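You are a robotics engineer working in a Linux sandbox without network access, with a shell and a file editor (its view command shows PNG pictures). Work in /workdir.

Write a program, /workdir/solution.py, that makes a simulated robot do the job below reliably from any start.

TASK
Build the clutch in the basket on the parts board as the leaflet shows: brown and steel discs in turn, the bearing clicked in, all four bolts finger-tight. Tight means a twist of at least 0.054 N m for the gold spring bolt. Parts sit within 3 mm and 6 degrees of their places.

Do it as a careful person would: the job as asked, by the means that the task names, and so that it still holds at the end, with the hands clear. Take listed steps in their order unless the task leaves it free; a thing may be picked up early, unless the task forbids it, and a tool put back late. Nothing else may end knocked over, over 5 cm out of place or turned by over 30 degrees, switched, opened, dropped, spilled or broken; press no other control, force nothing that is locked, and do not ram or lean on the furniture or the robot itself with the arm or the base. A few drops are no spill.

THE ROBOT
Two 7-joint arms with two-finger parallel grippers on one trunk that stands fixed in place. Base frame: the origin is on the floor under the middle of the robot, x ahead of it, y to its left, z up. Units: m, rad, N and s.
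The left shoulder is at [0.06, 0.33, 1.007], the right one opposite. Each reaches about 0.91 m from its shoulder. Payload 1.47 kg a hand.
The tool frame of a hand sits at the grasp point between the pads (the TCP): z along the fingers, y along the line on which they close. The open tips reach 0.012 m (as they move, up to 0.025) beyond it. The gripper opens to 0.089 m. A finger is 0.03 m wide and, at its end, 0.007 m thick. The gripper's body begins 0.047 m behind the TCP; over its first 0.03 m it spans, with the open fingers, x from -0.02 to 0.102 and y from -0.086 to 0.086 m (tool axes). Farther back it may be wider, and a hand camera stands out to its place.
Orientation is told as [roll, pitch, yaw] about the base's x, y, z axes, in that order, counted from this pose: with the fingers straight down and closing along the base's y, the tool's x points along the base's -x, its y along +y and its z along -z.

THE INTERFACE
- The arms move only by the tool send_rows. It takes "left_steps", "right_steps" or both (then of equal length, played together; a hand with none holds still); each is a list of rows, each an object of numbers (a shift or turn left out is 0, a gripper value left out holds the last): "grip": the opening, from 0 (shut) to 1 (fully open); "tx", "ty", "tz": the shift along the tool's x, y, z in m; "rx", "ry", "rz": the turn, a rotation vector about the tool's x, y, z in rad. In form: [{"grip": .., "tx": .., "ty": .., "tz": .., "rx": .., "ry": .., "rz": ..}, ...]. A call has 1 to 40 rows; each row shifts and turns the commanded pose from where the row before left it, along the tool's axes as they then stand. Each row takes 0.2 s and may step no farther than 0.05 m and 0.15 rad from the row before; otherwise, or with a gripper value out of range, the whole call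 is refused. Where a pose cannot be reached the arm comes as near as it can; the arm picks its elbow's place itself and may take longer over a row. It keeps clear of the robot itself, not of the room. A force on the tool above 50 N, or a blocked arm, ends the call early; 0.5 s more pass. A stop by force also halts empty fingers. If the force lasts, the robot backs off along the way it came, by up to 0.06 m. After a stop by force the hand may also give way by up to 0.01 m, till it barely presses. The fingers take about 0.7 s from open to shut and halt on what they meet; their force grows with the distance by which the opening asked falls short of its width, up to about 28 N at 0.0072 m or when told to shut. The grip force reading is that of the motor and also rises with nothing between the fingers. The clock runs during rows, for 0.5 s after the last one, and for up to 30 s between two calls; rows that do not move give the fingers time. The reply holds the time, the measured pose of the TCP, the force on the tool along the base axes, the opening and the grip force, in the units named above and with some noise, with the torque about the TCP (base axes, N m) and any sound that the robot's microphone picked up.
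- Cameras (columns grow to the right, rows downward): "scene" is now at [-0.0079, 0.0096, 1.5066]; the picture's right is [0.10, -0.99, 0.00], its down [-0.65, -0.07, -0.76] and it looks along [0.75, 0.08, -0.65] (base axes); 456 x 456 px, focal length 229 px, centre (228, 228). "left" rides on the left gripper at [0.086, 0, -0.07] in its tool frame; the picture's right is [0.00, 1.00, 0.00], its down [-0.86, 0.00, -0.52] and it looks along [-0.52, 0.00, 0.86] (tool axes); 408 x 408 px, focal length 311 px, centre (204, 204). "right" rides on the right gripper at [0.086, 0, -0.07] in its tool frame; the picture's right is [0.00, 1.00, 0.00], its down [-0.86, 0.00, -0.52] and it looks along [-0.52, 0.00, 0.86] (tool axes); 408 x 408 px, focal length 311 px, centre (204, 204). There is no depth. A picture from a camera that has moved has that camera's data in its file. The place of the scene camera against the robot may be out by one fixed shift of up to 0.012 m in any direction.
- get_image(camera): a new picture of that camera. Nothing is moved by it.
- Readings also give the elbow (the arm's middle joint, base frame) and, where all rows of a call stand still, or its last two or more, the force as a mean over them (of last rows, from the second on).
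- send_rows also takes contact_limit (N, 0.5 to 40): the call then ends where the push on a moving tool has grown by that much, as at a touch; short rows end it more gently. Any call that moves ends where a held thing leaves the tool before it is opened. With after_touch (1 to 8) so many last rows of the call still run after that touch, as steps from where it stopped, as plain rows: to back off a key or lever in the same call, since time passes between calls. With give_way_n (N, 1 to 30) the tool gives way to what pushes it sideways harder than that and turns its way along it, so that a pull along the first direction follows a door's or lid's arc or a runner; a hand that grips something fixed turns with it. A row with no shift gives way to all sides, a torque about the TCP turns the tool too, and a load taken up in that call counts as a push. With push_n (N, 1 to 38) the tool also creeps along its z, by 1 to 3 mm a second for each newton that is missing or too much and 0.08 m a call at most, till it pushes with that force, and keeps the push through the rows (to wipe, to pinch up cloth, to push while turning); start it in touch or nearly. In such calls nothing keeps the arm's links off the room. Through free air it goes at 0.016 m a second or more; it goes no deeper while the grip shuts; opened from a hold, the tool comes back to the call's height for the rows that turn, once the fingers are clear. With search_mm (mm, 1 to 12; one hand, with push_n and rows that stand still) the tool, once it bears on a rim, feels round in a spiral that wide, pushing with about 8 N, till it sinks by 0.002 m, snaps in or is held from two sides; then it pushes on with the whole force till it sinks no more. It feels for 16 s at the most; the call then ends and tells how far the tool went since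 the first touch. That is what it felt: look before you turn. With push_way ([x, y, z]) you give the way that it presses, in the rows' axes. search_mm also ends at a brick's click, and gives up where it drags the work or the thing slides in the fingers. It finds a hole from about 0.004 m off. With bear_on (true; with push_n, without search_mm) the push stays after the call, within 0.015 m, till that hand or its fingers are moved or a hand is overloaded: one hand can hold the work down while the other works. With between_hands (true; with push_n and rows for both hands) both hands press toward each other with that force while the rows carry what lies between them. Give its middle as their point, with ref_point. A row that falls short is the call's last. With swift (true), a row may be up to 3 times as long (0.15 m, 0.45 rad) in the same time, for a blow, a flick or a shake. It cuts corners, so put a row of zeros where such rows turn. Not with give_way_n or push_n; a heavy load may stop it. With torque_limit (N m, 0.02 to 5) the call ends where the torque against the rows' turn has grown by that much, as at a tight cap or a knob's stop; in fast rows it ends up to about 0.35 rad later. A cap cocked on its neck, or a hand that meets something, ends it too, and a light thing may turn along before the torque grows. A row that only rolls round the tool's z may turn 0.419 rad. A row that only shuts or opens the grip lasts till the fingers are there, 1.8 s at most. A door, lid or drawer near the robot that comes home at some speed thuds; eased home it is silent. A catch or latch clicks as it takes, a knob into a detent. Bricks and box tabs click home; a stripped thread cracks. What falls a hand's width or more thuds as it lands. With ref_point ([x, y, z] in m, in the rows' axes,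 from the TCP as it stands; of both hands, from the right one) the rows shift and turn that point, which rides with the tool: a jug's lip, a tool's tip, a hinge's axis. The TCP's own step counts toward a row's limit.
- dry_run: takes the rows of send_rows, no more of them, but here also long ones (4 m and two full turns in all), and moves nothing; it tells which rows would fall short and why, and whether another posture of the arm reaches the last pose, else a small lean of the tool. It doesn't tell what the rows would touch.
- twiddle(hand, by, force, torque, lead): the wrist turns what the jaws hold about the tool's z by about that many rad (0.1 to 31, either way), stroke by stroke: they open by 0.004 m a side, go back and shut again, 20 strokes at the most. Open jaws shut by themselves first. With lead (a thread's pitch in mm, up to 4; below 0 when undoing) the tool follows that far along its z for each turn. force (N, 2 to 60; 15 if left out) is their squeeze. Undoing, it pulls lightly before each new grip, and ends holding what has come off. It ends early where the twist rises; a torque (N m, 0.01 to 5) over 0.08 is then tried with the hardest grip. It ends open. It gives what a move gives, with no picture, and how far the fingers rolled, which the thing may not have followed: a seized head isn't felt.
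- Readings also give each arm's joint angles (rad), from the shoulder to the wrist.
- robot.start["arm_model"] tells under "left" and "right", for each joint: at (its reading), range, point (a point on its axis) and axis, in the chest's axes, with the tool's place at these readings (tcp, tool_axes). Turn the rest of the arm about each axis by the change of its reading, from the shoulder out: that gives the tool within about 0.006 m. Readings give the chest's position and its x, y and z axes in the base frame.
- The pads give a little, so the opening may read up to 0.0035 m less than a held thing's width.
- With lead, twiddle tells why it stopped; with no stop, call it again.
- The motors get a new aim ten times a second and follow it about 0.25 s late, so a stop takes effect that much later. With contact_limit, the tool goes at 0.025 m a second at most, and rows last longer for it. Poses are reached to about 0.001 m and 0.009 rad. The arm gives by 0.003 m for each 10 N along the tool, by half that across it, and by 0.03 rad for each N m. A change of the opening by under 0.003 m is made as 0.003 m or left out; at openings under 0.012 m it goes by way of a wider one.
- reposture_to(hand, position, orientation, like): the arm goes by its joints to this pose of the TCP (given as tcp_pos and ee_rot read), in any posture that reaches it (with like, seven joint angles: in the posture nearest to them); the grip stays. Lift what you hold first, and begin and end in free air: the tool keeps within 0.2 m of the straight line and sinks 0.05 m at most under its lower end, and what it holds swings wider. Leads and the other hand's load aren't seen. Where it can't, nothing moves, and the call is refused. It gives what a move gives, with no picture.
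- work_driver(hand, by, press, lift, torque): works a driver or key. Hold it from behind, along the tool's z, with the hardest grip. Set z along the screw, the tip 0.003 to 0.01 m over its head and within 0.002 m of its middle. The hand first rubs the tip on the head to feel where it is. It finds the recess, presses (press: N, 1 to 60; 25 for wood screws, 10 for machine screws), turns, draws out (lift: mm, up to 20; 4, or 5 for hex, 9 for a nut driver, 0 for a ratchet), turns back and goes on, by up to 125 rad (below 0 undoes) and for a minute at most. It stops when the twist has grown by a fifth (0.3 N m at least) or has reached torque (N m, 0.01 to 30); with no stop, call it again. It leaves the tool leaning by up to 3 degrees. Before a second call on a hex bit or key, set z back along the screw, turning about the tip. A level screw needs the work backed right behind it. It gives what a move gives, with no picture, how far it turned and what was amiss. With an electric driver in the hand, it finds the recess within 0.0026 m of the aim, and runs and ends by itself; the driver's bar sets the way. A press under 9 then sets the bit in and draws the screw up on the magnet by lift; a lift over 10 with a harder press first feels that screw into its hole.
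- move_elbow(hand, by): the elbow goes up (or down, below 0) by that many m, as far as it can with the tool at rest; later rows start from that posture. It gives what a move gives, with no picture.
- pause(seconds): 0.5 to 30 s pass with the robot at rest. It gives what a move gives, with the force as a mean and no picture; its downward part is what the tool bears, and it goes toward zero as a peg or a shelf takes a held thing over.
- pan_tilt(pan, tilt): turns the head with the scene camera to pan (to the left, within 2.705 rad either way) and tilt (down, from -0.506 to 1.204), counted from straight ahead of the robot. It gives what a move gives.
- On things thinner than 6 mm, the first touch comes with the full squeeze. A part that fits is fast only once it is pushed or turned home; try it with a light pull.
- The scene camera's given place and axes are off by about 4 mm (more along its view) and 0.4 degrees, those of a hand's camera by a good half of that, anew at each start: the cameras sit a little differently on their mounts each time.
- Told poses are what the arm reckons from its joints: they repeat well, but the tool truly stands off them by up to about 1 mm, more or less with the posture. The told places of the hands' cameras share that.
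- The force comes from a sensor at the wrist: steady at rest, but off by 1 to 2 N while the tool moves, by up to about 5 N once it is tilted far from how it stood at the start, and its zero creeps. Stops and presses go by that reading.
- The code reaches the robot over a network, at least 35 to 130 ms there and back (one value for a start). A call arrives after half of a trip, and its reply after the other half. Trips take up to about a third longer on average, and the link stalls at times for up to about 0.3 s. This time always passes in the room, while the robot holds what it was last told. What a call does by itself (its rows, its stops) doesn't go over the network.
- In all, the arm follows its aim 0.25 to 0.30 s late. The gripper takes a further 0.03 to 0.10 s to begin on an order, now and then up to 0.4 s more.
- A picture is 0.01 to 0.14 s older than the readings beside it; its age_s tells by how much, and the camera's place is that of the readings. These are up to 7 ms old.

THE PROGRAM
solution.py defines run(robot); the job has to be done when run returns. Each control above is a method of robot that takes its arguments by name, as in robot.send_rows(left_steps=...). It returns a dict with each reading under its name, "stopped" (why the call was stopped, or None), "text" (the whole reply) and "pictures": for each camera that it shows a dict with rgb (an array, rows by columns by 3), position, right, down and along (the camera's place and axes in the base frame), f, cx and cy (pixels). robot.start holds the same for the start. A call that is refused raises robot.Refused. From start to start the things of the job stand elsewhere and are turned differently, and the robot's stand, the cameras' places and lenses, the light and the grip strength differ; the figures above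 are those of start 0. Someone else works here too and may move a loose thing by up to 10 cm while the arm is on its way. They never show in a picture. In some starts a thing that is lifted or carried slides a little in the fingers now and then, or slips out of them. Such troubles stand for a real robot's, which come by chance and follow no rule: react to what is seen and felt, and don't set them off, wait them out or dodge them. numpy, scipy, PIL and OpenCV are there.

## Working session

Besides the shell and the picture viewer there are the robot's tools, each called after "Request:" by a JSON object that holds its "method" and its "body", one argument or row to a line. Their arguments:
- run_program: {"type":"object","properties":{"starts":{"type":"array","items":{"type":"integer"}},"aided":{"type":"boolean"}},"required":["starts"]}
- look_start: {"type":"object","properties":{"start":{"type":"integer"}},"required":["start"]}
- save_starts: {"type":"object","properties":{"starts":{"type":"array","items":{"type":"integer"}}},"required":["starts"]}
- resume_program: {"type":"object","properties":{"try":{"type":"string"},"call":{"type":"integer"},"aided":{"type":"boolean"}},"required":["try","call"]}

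Start 0 reads:
clock: 0.0
left_tcp_pos: [0.3858, 0.2556, 1.0842]
left_ee_rot: [0.0, -0.002, 0.002]
left_wrist_force: [0.0, 0.0, 0.0]
left_ft_torque: [0.0, 0.0, 0.0]
left_width: 0.0888
left_grasp_force: 0.1
left_joint angles: [1.438, -0.826, -0.77, 2.124, -0.541, 1.662, -2.339]
left_elbow: [0.0709, 0.5232, 1.2329]
right_tcp_pos: [0.447, -0.1197, 1.038]
right_ee_rot: [0.0, 0.0, 0.002]
right_wrist_force: [0.0, 0.0, 0.0]
right_ft_torque: [0.0, 0.0, 0.0]
right_width: 0.0888
right_grasp_force: 0.1
right_joint angles: [0.726, -0.134, -0.215, 1.981, -0.03, 1.293, -2.62]
right_elbow: [0.076, -0.3311, 1.3041]
chest position: [0.0001, -0.0001, 1.0072]
chest axes: [[1.0, 0.0004, 0.0], [-0.0004, 1.0, 0.0], [0.0, 0.0, 1.0]]
head pan, tilt: [0.101, 0.71]
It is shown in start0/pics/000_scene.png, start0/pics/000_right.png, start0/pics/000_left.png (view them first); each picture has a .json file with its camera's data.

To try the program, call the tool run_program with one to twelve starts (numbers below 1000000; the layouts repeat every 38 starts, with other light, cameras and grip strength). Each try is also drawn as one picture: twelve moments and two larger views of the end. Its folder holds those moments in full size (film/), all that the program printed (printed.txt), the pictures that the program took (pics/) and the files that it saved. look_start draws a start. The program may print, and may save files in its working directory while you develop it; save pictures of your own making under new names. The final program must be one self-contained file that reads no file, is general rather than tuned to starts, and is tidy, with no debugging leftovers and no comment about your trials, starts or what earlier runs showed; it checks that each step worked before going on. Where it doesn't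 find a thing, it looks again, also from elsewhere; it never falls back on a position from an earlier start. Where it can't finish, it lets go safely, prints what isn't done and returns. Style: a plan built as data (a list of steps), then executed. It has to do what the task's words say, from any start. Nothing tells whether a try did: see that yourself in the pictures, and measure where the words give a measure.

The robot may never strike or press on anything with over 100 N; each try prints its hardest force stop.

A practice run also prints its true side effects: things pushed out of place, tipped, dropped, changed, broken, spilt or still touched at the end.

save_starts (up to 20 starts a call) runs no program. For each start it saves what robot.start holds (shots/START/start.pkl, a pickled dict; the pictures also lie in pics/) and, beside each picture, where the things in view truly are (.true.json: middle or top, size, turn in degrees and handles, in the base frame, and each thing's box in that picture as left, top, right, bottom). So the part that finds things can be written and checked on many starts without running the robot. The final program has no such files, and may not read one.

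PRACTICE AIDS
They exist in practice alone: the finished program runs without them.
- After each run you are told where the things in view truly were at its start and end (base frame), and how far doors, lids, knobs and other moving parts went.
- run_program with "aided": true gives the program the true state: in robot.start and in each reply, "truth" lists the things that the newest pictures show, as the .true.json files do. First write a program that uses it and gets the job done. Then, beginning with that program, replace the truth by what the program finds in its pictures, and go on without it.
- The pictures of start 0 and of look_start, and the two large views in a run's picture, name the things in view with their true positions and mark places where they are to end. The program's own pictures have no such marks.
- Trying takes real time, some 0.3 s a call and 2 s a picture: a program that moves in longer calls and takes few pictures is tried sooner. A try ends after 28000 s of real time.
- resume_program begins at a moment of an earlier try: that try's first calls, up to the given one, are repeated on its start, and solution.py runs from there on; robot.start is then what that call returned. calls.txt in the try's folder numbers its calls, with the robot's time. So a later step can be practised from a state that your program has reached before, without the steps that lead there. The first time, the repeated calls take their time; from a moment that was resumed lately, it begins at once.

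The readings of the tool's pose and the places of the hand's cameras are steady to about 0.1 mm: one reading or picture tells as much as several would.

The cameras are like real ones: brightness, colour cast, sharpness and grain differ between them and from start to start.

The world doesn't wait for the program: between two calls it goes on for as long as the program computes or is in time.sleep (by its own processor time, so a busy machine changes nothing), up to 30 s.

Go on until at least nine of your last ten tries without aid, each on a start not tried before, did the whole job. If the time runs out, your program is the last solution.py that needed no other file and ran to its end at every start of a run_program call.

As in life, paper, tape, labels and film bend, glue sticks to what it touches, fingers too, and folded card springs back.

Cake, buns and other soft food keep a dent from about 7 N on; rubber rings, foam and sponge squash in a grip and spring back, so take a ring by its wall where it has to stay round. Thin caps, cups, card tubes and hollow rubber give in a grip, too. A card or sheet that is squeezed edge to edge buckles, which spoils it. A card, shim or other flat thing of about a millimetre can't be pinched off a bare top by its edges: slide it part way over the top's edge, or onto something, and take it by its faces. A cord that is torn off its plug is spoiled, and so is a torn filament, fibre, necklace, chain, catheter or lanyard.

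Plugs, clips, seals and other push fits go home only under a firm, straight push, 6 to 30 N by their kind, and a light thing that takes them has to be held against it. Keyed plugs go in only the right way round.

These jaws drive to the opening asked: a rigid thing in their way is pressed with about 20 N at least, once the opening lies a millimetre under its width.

```bash
cd /workdir; ls -laR . | head -50; cat start0/pics/*.json; nproc; free -g; python3 -V; python3 -c "import cv2, scipy, numpy; print(cv2.__version__, scipy.__version__, numpy.__version__)"
```

```text
.:
total 16
drwxr-xr-x  4 agent agent 4096 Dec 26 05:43 .
drwxr-xr-x 22 root  root  4096 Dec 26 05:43 ..
drwxr-xr-x  2 agent agent 4096 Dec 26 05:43 pics
drwxr-xr-x  3 agent agent 4096 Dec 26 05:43 start0

./pics:
total 8
drwxr-xr-x 2 agent agent 4096 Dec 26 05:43 .
drwxr-xr-x 4 agent agent 4096 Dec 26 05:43 ..

./start0:
total 12
drwxr-xr-x 3 agent agent 4096 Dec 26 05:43 .
drwxr-xr-x 4 agent agent 4096 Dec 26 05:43 ..
drwxr-xr-x 2 agent agent 4096 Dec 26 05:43 pics

./start0/pics:
total 780
drwxr-xr-x 2 agent agent   4096 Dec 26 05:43 .
drwxr-xr-x 3 agent agent   4096 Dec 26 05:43 ..
-rw-r--r-- 1 agent agent    192 Jan  1  1970 000_left.json
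-rw-r--r-- 1 agent agent 263127 Jan  1  1970 000_left.png
-rw-r--r-- 1 agent agent    198 Jan  1  1970 000_right.json
-rw-r--r-- 1 agent agent 231816 Jan  1  1970 000_right.png
-rw-r--r-- 1 agent agent    199 Jan  1  1970 000_scene.json
-rw-r--r-- 1 agent agent 278188 Jan  1  1970 000_scene.png
{"position": [0.3, 0.2564, 1.1544], "right": [-0.0013, 1.0, -0.0006], "down": [0.8556, 0.0014, 0.5176], "along": [0.5176, 0.0002, -0.8556], "f": 311.3, "cx": 204.0, "cy": 204.0, "age_s": 0.04}{"position": [0.3605, -0.1191, 1.1084], "right": [-0.0006, 1.0, -0.0005], "down": [0.8558, 0.0008, 0.5173], "along": [0.5173, -0.0001, -0.8558], "f": 311.3, "cx": 204.0, "cy": 204.0, "age_s": 0.026}{"position": [-0.0079, 0.0096, 1.5066], "right": [0.1014, -0.9948, 0.0], "down": [-0.6488, -0.0661, -0.7581], "along": [0.7542, 0.0769, -0.6521], "f": 228.7, "cx": 228.0, "cy": 228.0, "age_s": 0.015}2
               total        used        free      shared  buff/cache   available
Mem:               3           0           3           0           0           3
Swap:              0           0           0
Python 3.13.15
4.12.0 1.16.1 2.3.5
```

View /workdir/start0/pics/000_scene.png

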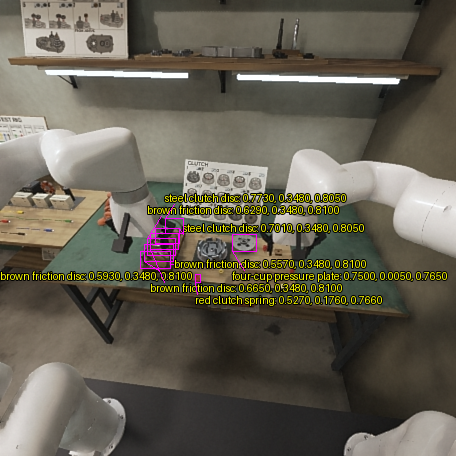

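View /workdir/start0/pics/000_right.png

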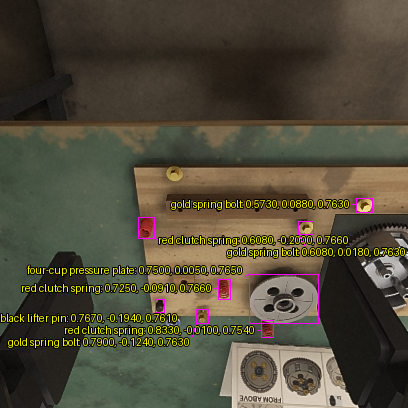

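View /workdir/start0/pics/000_left.png

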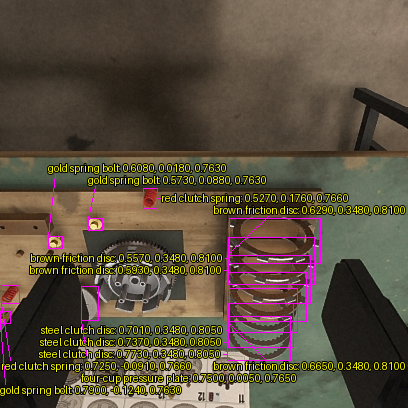

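Request:
{"method": "save_starts", "body": {
  "starts": [0,1,2,3,4,5,6,7,8,9,10,11,12,13,14,15,16,17,18,19]
}}

```text
shots/0: start.pkl, pics/000_scene.true.json, pics/000_right.true.json, pics/000_left.true.json
shots/1: start.pkl, pics/000_scene.true.json, pics/000_right.true.json, pics/000_left.true.json
shots/2: start.pkl, pics/000_scene.true.json, pics/000_right.true.json, pics/000_left.true.json
shots/3: start.pkl, pics/000_scene.true.json, pics/000_right.true.json, pics/000_left.true.json
shots/4: start.pkl, pics/000_scene.true.json, pics/000_right.true.json, pics/000_left.true.json
shots/5: start.pkl, pics/000_scene.true.json, pics/000_right.true.json, pics/000_left.true.json
shots/6: start.pkl, pics/000_scene.true.json, pics/000_right.true.json, pics/000_left.true.json
shots/7: start.pkl, pics/000_scene.true.json, pics/000_right.true.json, pics/000_left.true.json
shots/8: start.pkl, pics/000_scene.true.json, pics/000_right.true.json, pics/000_left.true.json
shots/9: start.pkl, pics/000_scene.true.json, pics/000_right.true.json, pics/000_left.true.json
shots/10: start.pkl, pics/000_scene.true.json, pics/000_right.true.json, pics/000_left.true.json
shots/11: start.pkl, pics/000_scene.true.json, pics/000_right.true.json, pics/000_left.true.json
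shots/12: start.pkl, pics/000_scene.true.json, pics/000_right.true.json, pics/000_left.true.json
shots/13: start.pkl, pics/000_scene.true.json, pics/000_right.true.json, pics/000_left.true.json
shots/14: start.pkl, pics/000_scene.true.json, pics/000_right.true.json, pics/000_left.true.json
shots/15: start.pkl, pics/000_scene.true.json, pics/000_right.true.json, pics/000_left.true.json
shots/16: start.pkl, pics/000_scene.true.json, pics/000_right.true.json, pics/000_left.true.json
shots/17: start.pkl, pics/000_scene.true.json, pics/000_right.true.json, pics/000_left.true.json
shots/18: start.pkl, pics/000_scene.true.json, pics/000_right.true.json, pics/000_left.true.json
shots/19: start.pkl, pics/000_scene.true.json, pics/000_right.true.json, pics/000_left.true.json
```

Request:
{"method": "look_start", "body": {
  "start": 1
}}

```text
clock: 0.0
left_tcp_pos: [0.4718, 0.345, 1.0244]
left_ee_rot: [0.002, 0.0, 0.002]
left_wrist_force: [0.0, 0.0, 0.0]
left_ft_torque: [0.0, 0.0, 0.0]
left_width: 0.0888
left_grasp_force: 0.0
left_joint angles: [1.25, -0.541, -1.047, 2.086, -0.473, 1.372, -2.77]
left_elbow: [0.063, 0.4659, 1.2719]
right_tcp_pos: [0.3742, -0.1146, 1.1074]
right_ee_rot: [0.0, 0.0, 0.002]
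right_wrist_force: [0.0, 0.0, 0.0]
right_ft_torque: [0.0, 0.0, 0.0]
right_width: 0.0888
right_grasp_force: 0.0
right_joint angles: [0.888, -0.33, -0.232, 1.963, -0.075, 1.501, -2.47]
right_elbow: [0.0402, -0.3742, 1.3009]
chest position: [-0.0002, 0.0, 1.0071]
chest axes: [[1.0, 0.0, 0.0], [0.0, 1.0, 0.0], [0.0, 0.0, 1.0]]
head pan, tilt: [0.302, 0.967]
pictures: runs/002_start1/pics/000_scene.png, runs/002_start1/pics/000_right.png, runs/002_start1/pics/000_left.png
```

```bash
cd /workdir; ls -R shots/0 runs; for c in scene right left; do echo; echo $c; cat shots/0/pics/000_$c.true.json; done; python3 -c "
import pickle
s=pickle.load(open('shots/0/start.pkl','rb'))
for k,v in s.items():
    if k!='pictures': print(k, repr(v))
print({k:list(v.keys()) for k,v in s['pictures'].items()})
"
```

```text
runs:
002_start1

runs/002_start1:
pics

runs/002_start1/pics:
000_left.json
000_left.png
000_right.json
000_right.png
000_scene.json
000_scene.png

shots/0:
pics
start.pkl

shots/0/pics:
000_left.json
000_left.png
000_left.true.json
000_right.json
000_right.png
000_right.true.json
000_scene.json
000_scene.png
000_scene.true.json

scene
{"time_s": 0.0, "things": [{"name": "brown friction disc", "centre": [0.557, 0.348, 0.81], "size": [0.121, 0.121, 0.003], "yaw": -90.0, "tilt": 90, "foot_top_z": [0.731, 0.889], "box": [140, 251, 170, 268]}, {"name": "steel clutch disc", "centre": [0.701, 0.348, 0.805], "size": [0.108, 0.108, 0.002], "yaw": -90.0, "tilt": 90, "foot_top_z": [0.744, 0.867], "box": [155, 228, 179, 243]}, {"name": "brown friction disc", "centre": [0.593, 0.348, 0.81], "size": [0.121, 0.121, 0.003], "yaw": -90.0, "tilt": 90, "foot_top_z": [0.731, 0.889], "box": [144, 244, 173, 261]}, {"name": "steel clutch disc", "centre": [0.737, 0.348, 0.805], "size": [0.108, 0.108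, 0.002], "yaw": -90.0, "tilt": 90, "foot_top_z": [0.744, 0.867]}, {"name": "brown friction disc", "centre": [0.629, 0.348, 0.81], "size": [0.121, 0.121, 0.003], "yaw": -90.0, "tilt": 90, "foot_top_z": [0.731, 0.889], "box": [147, 238, 175, 255]}, {"name": "steel clutch disc", "centre": [0.773, 0.348, 0.805], "size": [0.108, 0.108, 0.002], "yaw": -90.0, "tilt": 90, "foot_top_z": [0.744, 0.867], "box": [165, 218, 183, 233]}, {"name": "brown friction disc", "centre": [0.665, 0.348, 0.81], "size": [0.121, 0.121, 0.003], "yaw": -90.0, "tilt": 90, "foot_top_z": [0.731, 0.889], "box": [150, 233, 178, 249]}, {"name": "four-cup pressure plate", "centre": [0.75, 0.005, 0.765], "size": [0.108, 0.108, 0.026], "yaw": -3.0, "tilt": 0, "foot_top_z": [0.752, 0.778], "box": [232, 234, 256, 251]}, {"name": "red clutch spring", "centre": [0.527, 0.176, 0.766], "size": [0.018, 0.017, 0.028], "yaw": -165.0, "tilt": 0, "foot_top_z": [0.752, 0.78], "box": [195, 274, 200, 282]}, {"name": "red clutch spring", "centre": [0.833, -0.01, 0.754], "size": [0.018, 0.017, 0.028], "yaw": 52.0, "tilt": 0, "foot_top_z": [0.74, 0.768]}, {"name": "red clutch spring", "centre": [0.725, -0.091, 0.766], "size": [0.018, 0.017, 0.028], "yaw": 130.0, "tilt": 0, "foot_top_z": [0.752, 0.78]}, {"name": "red clutch spring", "centre": [0.608, -0.2, 0.766], "size": [0.018, 0.017, 0.028], "yaw": -4.0, "tilt": 0, "foot_top_z": [0.752, 0.78]}, {"name": "black lifter pin", "centre": [0.767, -0.194, 0.761], "size": [0.014, 0.014, 0.019], "yaw": 154.0, "tilt": 0, "foot_top_z": [0.752, 0.771]}, {"name": "gold spring bolt", "centre": [0.79, -0.124, 0.763], "size": [0.02, 0.02, 0.022], "yaw": 39.0, "tilt": 0, "foot_top_z": [0.752, 0.774]}, {"name": "gold spring bolt", "centre": [0.573, 0.088, 0.763], "size": [0.02, 0.02, 0.022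], "yaw": 52.0, "tilt": 0, "foot_top_z": [0.752, 0.774]}, {"name": "gold spring bolt", "centre": [0.608, 0.018, 0.763], "size": [0.02, 0.02, 0.022], "yaw": -23.0, "tilt": 0, "foot_top_z": [0.752, 0.774]}]}
right
{"time_s": 0.0, "things": [{"name": "brown friction disc", "centre": [0.557, 0.348, 0.81], "size": [0.121, 0.121, 0.003], "yaw": -90.0, "tilt": 90, "foot_top_z": [0.731, 0.889]}, {"name": "steel clutch disc", "centre": [0.701, 0.348, 0.805], "size": [0.108, 0.108, 0.002], "yaw": -90.0, "tilt": 90, "foot_top_z": [0.744, 0.867]}, {"name": "brown friction disc", "centre": [0.593, 0.348, 0.81], "size": [0.121, 0.121, 0.003], "yaw": -90.0, "tilt": 90, "foot_top_z": [0.731, 0.889]}, {"name": "steel clutch disc", "centre": [0.737, 0.348, 0.805], "size": [0.108, 0.108, 0.002], "yaw": -90.0, "tilt": 90, "foot_top_z": [0.744, 0.867]}, {"name": "brown friction disc", "centre": [0.629, 0.348, 0.81], "size": [0.121, 0.121, 0.003], "yaw": -90.0, "tilt": 90, "foot_top_z": [0.731, 0.889]}, {"name": "steel clutch disc", "centre": [0.773, 0.348, 0.805], "size": [0.108, 0.108, 0.002], "yaw": -90.0, "tilt": 90, "foot_top_z": [0.744, 0.867]}, {"name": "brown friction disc", "centre": [0.665, 0.348, 0.81], "size": [0.121, 0.121, 0.003], "yaw": -90.0, "tilt": 90, "foot_top_z": [0.731, 0.889]}, {"name": "four-cup pressure plate", "centre": [0.75, 0.005, 0.765], "size": [0.108, 0.108, 0.026], "yaw": -3.0, "tilt": 0, "foot_top_z": [0.752, 0.778], "box": [249, 274, 318, 323]}, {"name": "red clutch spring", "centre": [0.527, 0.176, 0.766], "size": [0.018, 0.017, 0.028], "yaw": -165.0, "tilt": 0, "foot_top_z": [0.752, 0.78]}, {"name": "red clutch spring", "centre": [0.833, -0.01, 0.754], "size": [0.018, 0.017, 0.028], "yaw": 52.0, "tilt": 0, "foot_top_z": [0.74, 0.768], "box": [261, 320, 273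, 337]}, {"name": "red clutch spring", "centre": [0.725, -0.091, 0.766], "size": [0.018, 0.017, 0.028], "yaw": 130.0, "tilt": 0, "foot_top_z": [0.752, 0.78], "box": [218, 279, 230, 299]}, {"name": "red clutch spring", "centre": [0.608, -0.2, 0.766], "size": [0.018, 0.017, 0.028], "yaw": -4.0, "tilt": 0, "foot_top_z": [0.752, 0.78], "box": [138, 217, 154, 238]}, {"name": "black lifter pin", "centre": [0.767, -0.194, 0.761], "size": [0.014, 0.014, 0.019], "yaw": 154.0, "tilt": 0, "foot_top_z": [0.752, 0.771], "box": [155, 299, 164, 312]}, {"name": "gold spring bolt", "centre": [0.79, -0.124, 0.763], "size": [0.02, 0.02, 0.022], "yaw": 39.0, "tilt": 0, "foot_top_z": [0.752, 0.774], "box": [196, 309, 208, 323]}, {"name": "gold spring bolt", "centre": [0.573, 0.088, 0.763], "size": [0.02, 0.02, 0.022], "yaw": 52.0, "tilt": 0, "foot_top_z": [0.752, 0.774], "box": [356, 198, 372, 212]}, {"name": "gold spring bolt", "centre": [0.608, 0.018, 0.763], "size": [0.02, 0.02, 0.022], "yaw": -23.0, "tilt": 0, "foot_top_z": [0.752, 0.774], "box": [298, 221, 313, 234]}]}
left
{"time_s": 0.0, "things": [{"name": "brown friction disc", "centre": [0.557, 0.348, 0.81], "size": [0.121, 0.121, 0.003], "yaw": -90.0, "tilt": 90, "foot_top_z": [0.731, 0.889], "box": [229, 218, 320, 263]}, {"name": "steel clutch disc", "centre": [0.701, 0.348, 0.805], "size": [0.108, 0.108, 0.002], "yaw": -90.0, "tilt": 90, "foot_top_z": [0.744, 0.867], "box": [229, 288, 297, 332]}, {"name": "brown friction disc", "centre": [0.593, 0.348, 0.81], "size": [0.121, 0.121, 0.003], "yaw": -90.0, "tilt": 90, "foot_top_z": [0.731, 0.889], "box": [228, 237, 314, 284]}, {"name": "steel clutch disc", "centre": [0.737, 0.348, 0.805], "size": [0.108, 0.108, 0.002], "yaw": -90.0, "tilt": 90, "foot_top_z": [0.744, 0.867], "box":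 [228, 303, 293, 347]}, {"name": "brown friction disc", "centre": [0.629, 0.348, 0.81], "size": [0.121, 0.121, 0.003], "yaw": -90.0, "tilt": 90, "foot_top_z": [0.731, 0.889], "box": [227, 255, 310, 303]}, {"name": "steel clutch disc", "centre": [0.773, 0.348, 0.805], "size": [0.108, 0.108, 0.002], "yaw": -90.0, "tilt": 90, "foot_top_z": [0.744, 0.867], "box": [227, 316, 290, 360]}, {"name": "brown friction disc", "centre": [0.665, 0.348, 0.81], "size": [0.121, 0.121, 0.003], "yaw": -90.0, "tilt": 90, "foot_top_z": [0.731, 0.889], "box": [227, 272, 306, 321]}, {"name": "four-cup pressure plate", "centre": [0.75, 0.005, 0.765], "size": [0.108, 0.108, 0.026], "yaw": -3.0, "tilt": 0, "foot_top_z": [0.752, 0.778], "box": [81, 286, 98, 320]}, {"name": "red clutch spring", "centre": [0.527, 0.176, 0.766], "size": [0.018, 0.017, 0.028], "yaw": -165.0, "tilt": 0, "foot_top_z": [0.752, 0.78], "box": [143, 188, 157, 208]}, {"name": "red clutch spring", "centre": [0.833, -0.01, 0.754], "size": [0.018, 0.017, 0.028], "yaw": 52.0, "tilt": 0, "foot_top_z": [0.74, 0.768]}, {"name": "red clutch spring", "centre": [0.725, -0.091, 0.766], "size": [0.018, 0.017, 0.028], "yaw": 130.0, "tilt": 0, "foot_top_z": [0.752, 0.78], "box": [1, 285, 19, 303]}, {"name": "red clutch spring", "centre": [0.608, -0.2, 0.766], "size": [0.018, 0.017, 0.028], "yaw": -4.0, "tilt": 0, "foot_top_z": [0.752, 0.78]}, {"name": "black lifter pin", "centre": [0.767, -0.194, 0.761], "size": [0.014, 0.014, 0.019], "yaw": 154.0, "tilt": 0, "foot_top_z": [0.752, 0.771]}, {"name": "gold spring bolt", "centre": [0.79, -0.124, 0.763], "size": [0.02, 0.02, 0.022], "yaw": 39.0, "tilt": 0, "foot_top_z": [0.752, 0.774], "box": [0, 311, 10, 323]}, {"name": "gold spring bolt", "centre": [0.573, 0.088, 0.763], "size": [0.02, 0.02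, 0.022], "yaw": 52.0, "tilt": 0, "foot_top_z": [0.752, 0.774], "box": [88, 218, 102, 230]}, {"name": "gold spring bolt", "centre": [0.608, 0.018, 0.763], "size": [0.02, 0.02, 0.022], "yaw": -23.0, "tilt": 0, "foot_top_z": [0.752, 0.774], "box": [48, 236, 62, 248]}]}stopped None
text 'clock: 0.0\nleft_tcp_pos: [0.3858, 0.2556, 1.0842]\nleft_ee_rot: [0.0, -0.002, 0.002]\nleft_wrist_force: [0.0, 0.0, 0.0]\nleft_ft_torque: [0.0, 0.0, 0.0]\nleft_width: 0.0888\nleft_grasp_force: 0.1\nleft_joint angles: [1.438, -0.826, -0.77, 2.124, -0.541, 1.662, -2.339]\nleft_elbow: [0.0709, 0.5232, 1.2329]\nright_tcp_pos: [0.447, -0.1197, 1.038]\nright_ee_rot: [0.0, 0.0, 0.002]\nright_wrist_force: [0.0, 0.0, 0.0]\nright_ft_torque: [0.0, 0.0, 0.0]\nright_width: 0.0888\nright_grasp_force: 0.1\nright_joint angles: [0.726, -0.134, -0.215, 1.981, -0.03, 1.293, -2.62]\nright_elbow: [0.076, -0.3311, 1.3041]\nchest position: [0.0001, -0.0001, 1.0072]\nchest axes: [[1.0, 0.0004, 0.0], [-0.0004, 1.0, 0.0], [0.0, 0.0, 1.0]]\nhead pan, tilt: [0.101, 0.71]'
clock 0.0
left_tcp_pos [0.3858, 0.2556, 1.0842]
left_ee_rot [0.0, -0.002, 0.002]
left_wrist_force [0.0, 0.0, 0.0]
left_ft_torque [0.0, 0.0, 0.0]
left_width 0.0888
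left_grasp_force 0.1
left_joint angles [1.438, -0.826, -0.77, 2.124, -0.541, 1.662, -2.339]
left_elbow [0.0709, 0.5232, 1.2329]
right_tcp_pos [0.447, -0.1197, 1.038]
right_ee_rot [0.0, 0.0, 0.002]
right_wrist_force [0.0, 0.0, 0.0]
right_ft_torque [0.0, 0.0, 0.0]
right_width 0.0888
right_grasp_force 0.1
right_joint angles [0.726, -0.134, -0.215, 1.981, -0.03, 1.293, -2.62]
right_elbow [0.076, -0.3311, 1.3041]
chest position [0.0001, -0.0001, 1.0072]
chest axes [[1.0, 0.0004, 0.0], [-0.0004, 1.0, 0.0], [0.0, 0.0, 1.0]]
head pan, tilt [0.101, 0.71]
arm_model {'left': {'at': [1.4385, -0.82572, -0.77004, 2.12494, -0.54053, 1.66225, -2.33857], 'range': [[-3.05433, 3.05433], [-2.02458, 2.05949], [-3.05433, 3.05433], [-0.05236, 3.15905], [-3.05433, 3.05433], [-1.65806, 3.10669], [-3.05433, 3.05433]], 'point': [[0.06, 0.33, 0.0], [0.06, 0.33, 0.0], [0.0316, 0.5435, 0.1987], [0.0712, 0.523, 0.2264], [0.3327, 0.31, 0.3241], [0.3327, 0.31, 0.3241], [0.3857, 0.2554, 0.2271]], 'axis': [[0.0, 0.0, -1.0], [0.9913, 0.132, 0.0], [0.097, -0.7286, -0.678], [0.6493, 0.5626, -0.5117], [-0.6925, 0.7155, -0.092], [0.7185, 0.6955, 0.0007], [-0.0009, -0.0001, 1.0]], 'slides': [False, False, False, False, False, False, False], 'tcp': [0.3858, 0.2554, 0.0773], 'tool_axes': [[-1.0, -0.0014, -0.0009], [-0.0014, 1.0, 0.0001], [0.0009, 0.0001, -1.0]]}, 'right': {'at': [0.72693, -0.13439, -0.21433, 1.98025, -0.0295, 1.29242, -2.61956], 'range': [[-3.05433, 3.05433], [-2.02458, 2.05949], [-3.05433, 3.05433], [-0.05236, 3.15905], [-3.05433, 3.05433], [-1.65806, 3.10669], [-3.05433, 3.05433]], 'point': [[0.06, -0.33, 0.0], [0.06, -0.33, 0.0], [0.0307, -0.3561, 0.2904], [0.0761, -0.3307, 0.2972], [0.381, -0.1576, 0.2778], [0.381, -0.1576, 0.2778], [0.4469, -0.1197, 0.1808]], 'axis': [[0.0, 0.0, 1.0], [-0.6646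, 0.7472, 0.0], [-0.1002, -0.0891, 0.991], [-0.4919, 0.8702, 0.0285], [0.8333, 0.48, -0.2743], [-0.4991, 0.8665, 0.0001], [0.0004, 0.0003, -1.0]], 'slides': [False, False, False, False, False, False, False], 'tcp': [0.447, -0.1196, 0.031], 'tool_axes': [[-1.0, -0.0006, -0.0004], [-0.0006, 1.0, 0.0003], [0.0004, 0.0003, -1.0]]}}
{'scene': ['position', 'right', 'down', 'along', 'f', 'cx', 'cy', 'age_s', 'rgb'], 'right': ['position', 'right', 'down', 'along', 'f', 'cx', 'cy', 'age_s', 'rgb'], 'left': ['position', 'right', 'down', 'along', 'f', 'cx', 'cy', 'age_s', 'rgb']}
```

View /workdir/runs/002_start1/pics/000_scene.png

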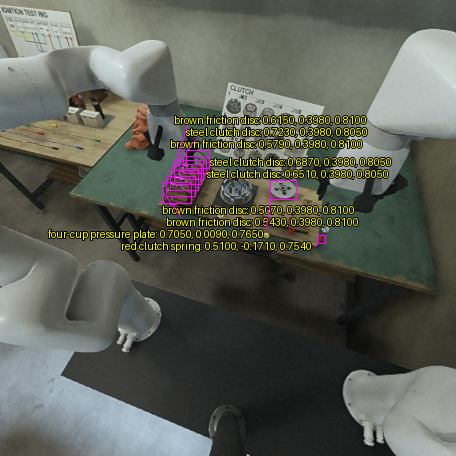

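```bash
cd /workdir; mkdir -p v; cat > sheet.py <<'E'
import sys, pickle, numpy as np, cv2
def sheet(ims, cols, path):
    h=max(i.shape[0] for i in ims); w=max(i.shape[1] for i in ims)
    rows=(len(ims)+cols-1)//cols
    out=np.zeros((rows*h,cols*w,3),np.uint8)
    for k,i in enumerate(ims):
        if i.ndim==2: i=np.dstack([i]*3)
        r,c=divmod(k,cols); out[r*h:r*h+i.shape[0],c*w:c*w+i.shape[1]]=i
    cv2.imwrite(path,out[:,:,::-1])
E
python3 -c "
from sheet import *
ims=[]
for s in range(12):
    d=pickle.load(open(f'shots/{s}/start.pkl','rb'))
    ims.append(d['pictures']['scene']['rgb'])
sheet(ims,4,'v/a.png')
d=pickle.load(open(f'shots/0/start.pkl','rb'))
sheet([cv2.resize(d['pictures']['scene']['rgb'][140:310,120:330],None,fx=6,fy=6,interpolation=cv2.INTER_CUBIC)],1,'v/b.png')
sheet([cv2.resize(d['pictures'][c]['rgb'][::-1,::-1],None,fx=2.4,fy=2.4,interpolation=cv2.INTER_CUBIC) for c in ['left','right']],2,'v/c.png')
"
```

```text
(no output)
```

View /workdir/v/a.png

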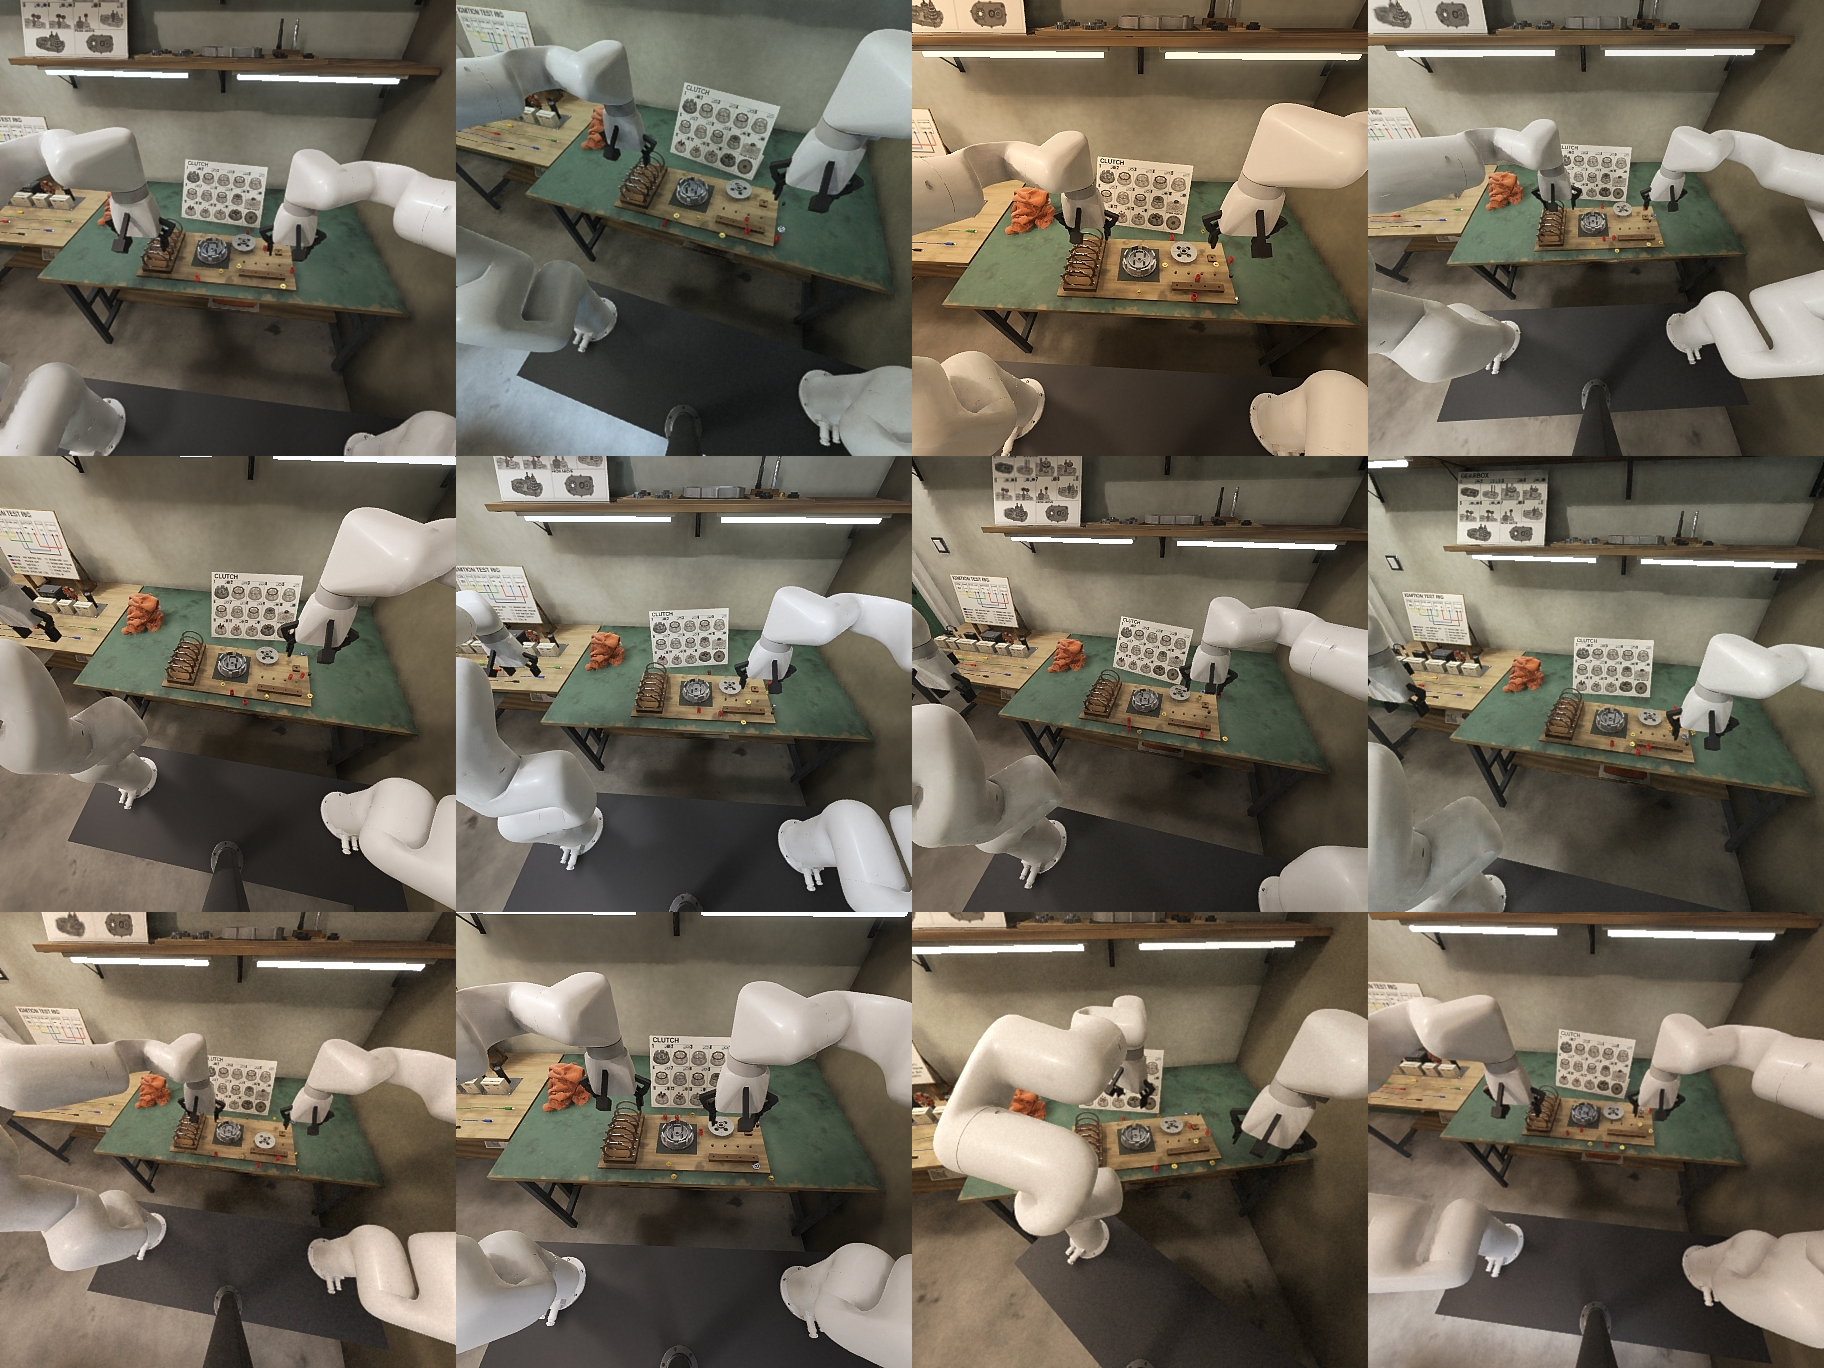

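View /workdir/v/b.png

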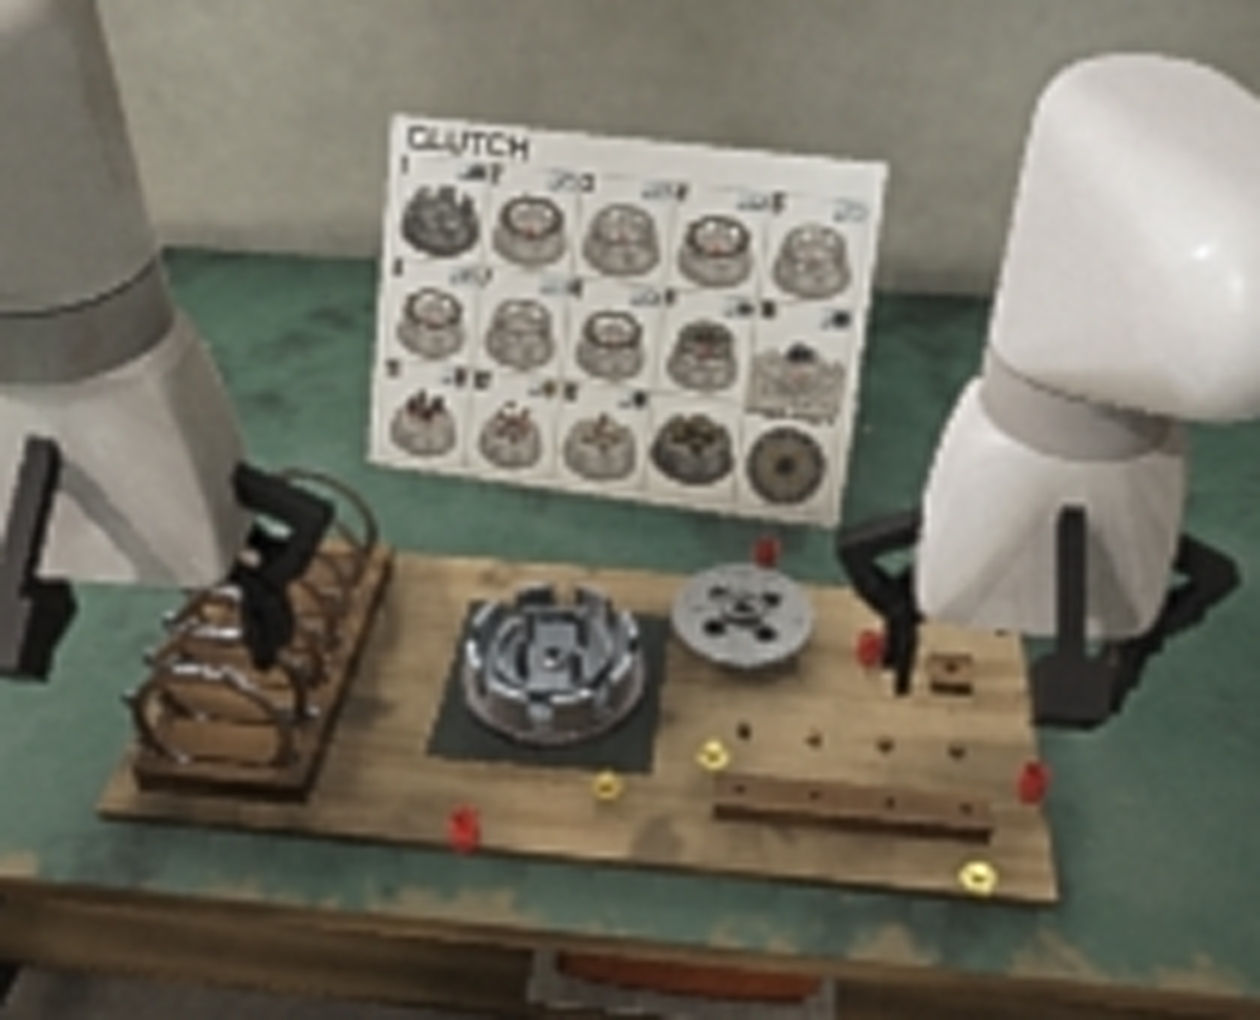

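View /workdir/v/c.png

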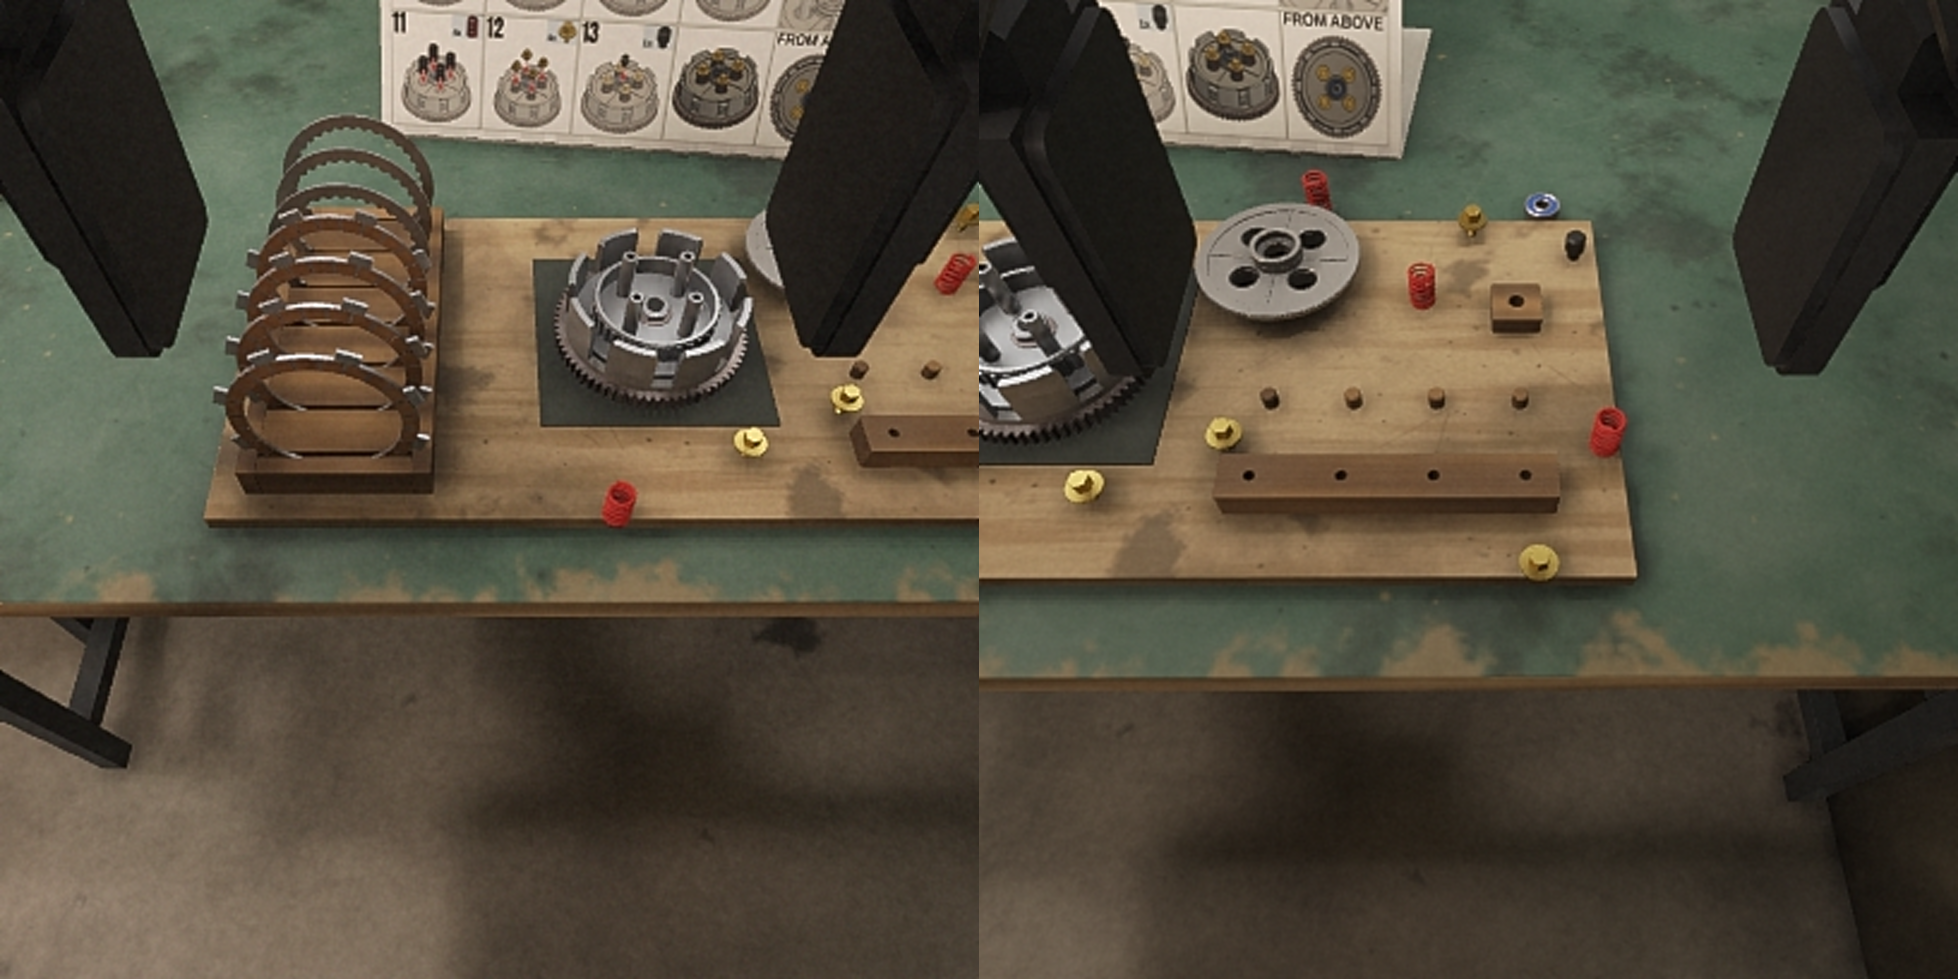

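Request:
{"method": "save_starts", "body": {
  "starts": [20,21,22,23,24,25,26,27,28,29,30,31,32,33,34,35,36,37]
}}

```text
shots/20: start.pkl, pics/000_scene.true.json, pics/000_right.true.json, pics/000_left.true.json
shots/21: start.pkl, pics/000_scene.true.json, pics/000_right.true.json, pics/000_left.true.json
shots/22: start.pkl, pics/000_scene.true.json, pics/000_right.true.json, pics/000_left.true.json
shots/23: start.pkl, pics/000_scene.true.json, pics/000_right.true.json, pics/000_left.true.json
shots/24: start.pkl, pics/000_scene.true.json, pics/000_right.true.json, pics/000_left.true.json
shots/25: start.pkl, pics/000_scene.true.json, pics/000_right.true.json, pics/000_left.true.json
shots/26: start.pkl, pics/000_scene.true.json, pics/000_right.true.json, pics/000_left.true.json
shots/27: start.pkl, pics/000_scene.true.json, pics/000_right.true.json, pics/000_left.true.json
shots/28: start.pkl, pics/000_scene.true.json, pics/000_right.true.json, pics/000_left.true.json
shots/29: start.pkl, pics/000_scene.true.json, pics/000_right.true.json, pics/000_left.true.json
shots/30: start.pkl, pics/000_scene.true.json, pics/000_right.true.json, pics/000_left.true.json
shots/31: start.pkl, pics/000_scene.true.json, pics/000_right.true.json, pics/000_left.true.json
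shots/32: start.pkl, pics/000_scene.true.json, pics/000_right.true.json, pics/000_left.true.json
shots/33: start.pkl, pics/000_scene.true.json, pics/000_right.true.json, pics/000_left.true.json
shots/34: start.pkl, pics/000_scene.true.json, pics/000_right.true.json, pics/000_left.true.json
shots/35: start.pkl, pics/000_scene.true.json, pics/000_right.true.json, pics/000_left.true.json
shots/36: start.pkl, pics/000_scene.true.json, pics/000_right.true.json, pics/000_left.true.json
shots/37: start.pkl, pics/000_scene.true.json, pics/000_right.true.json, pics/000_left.true.json
```

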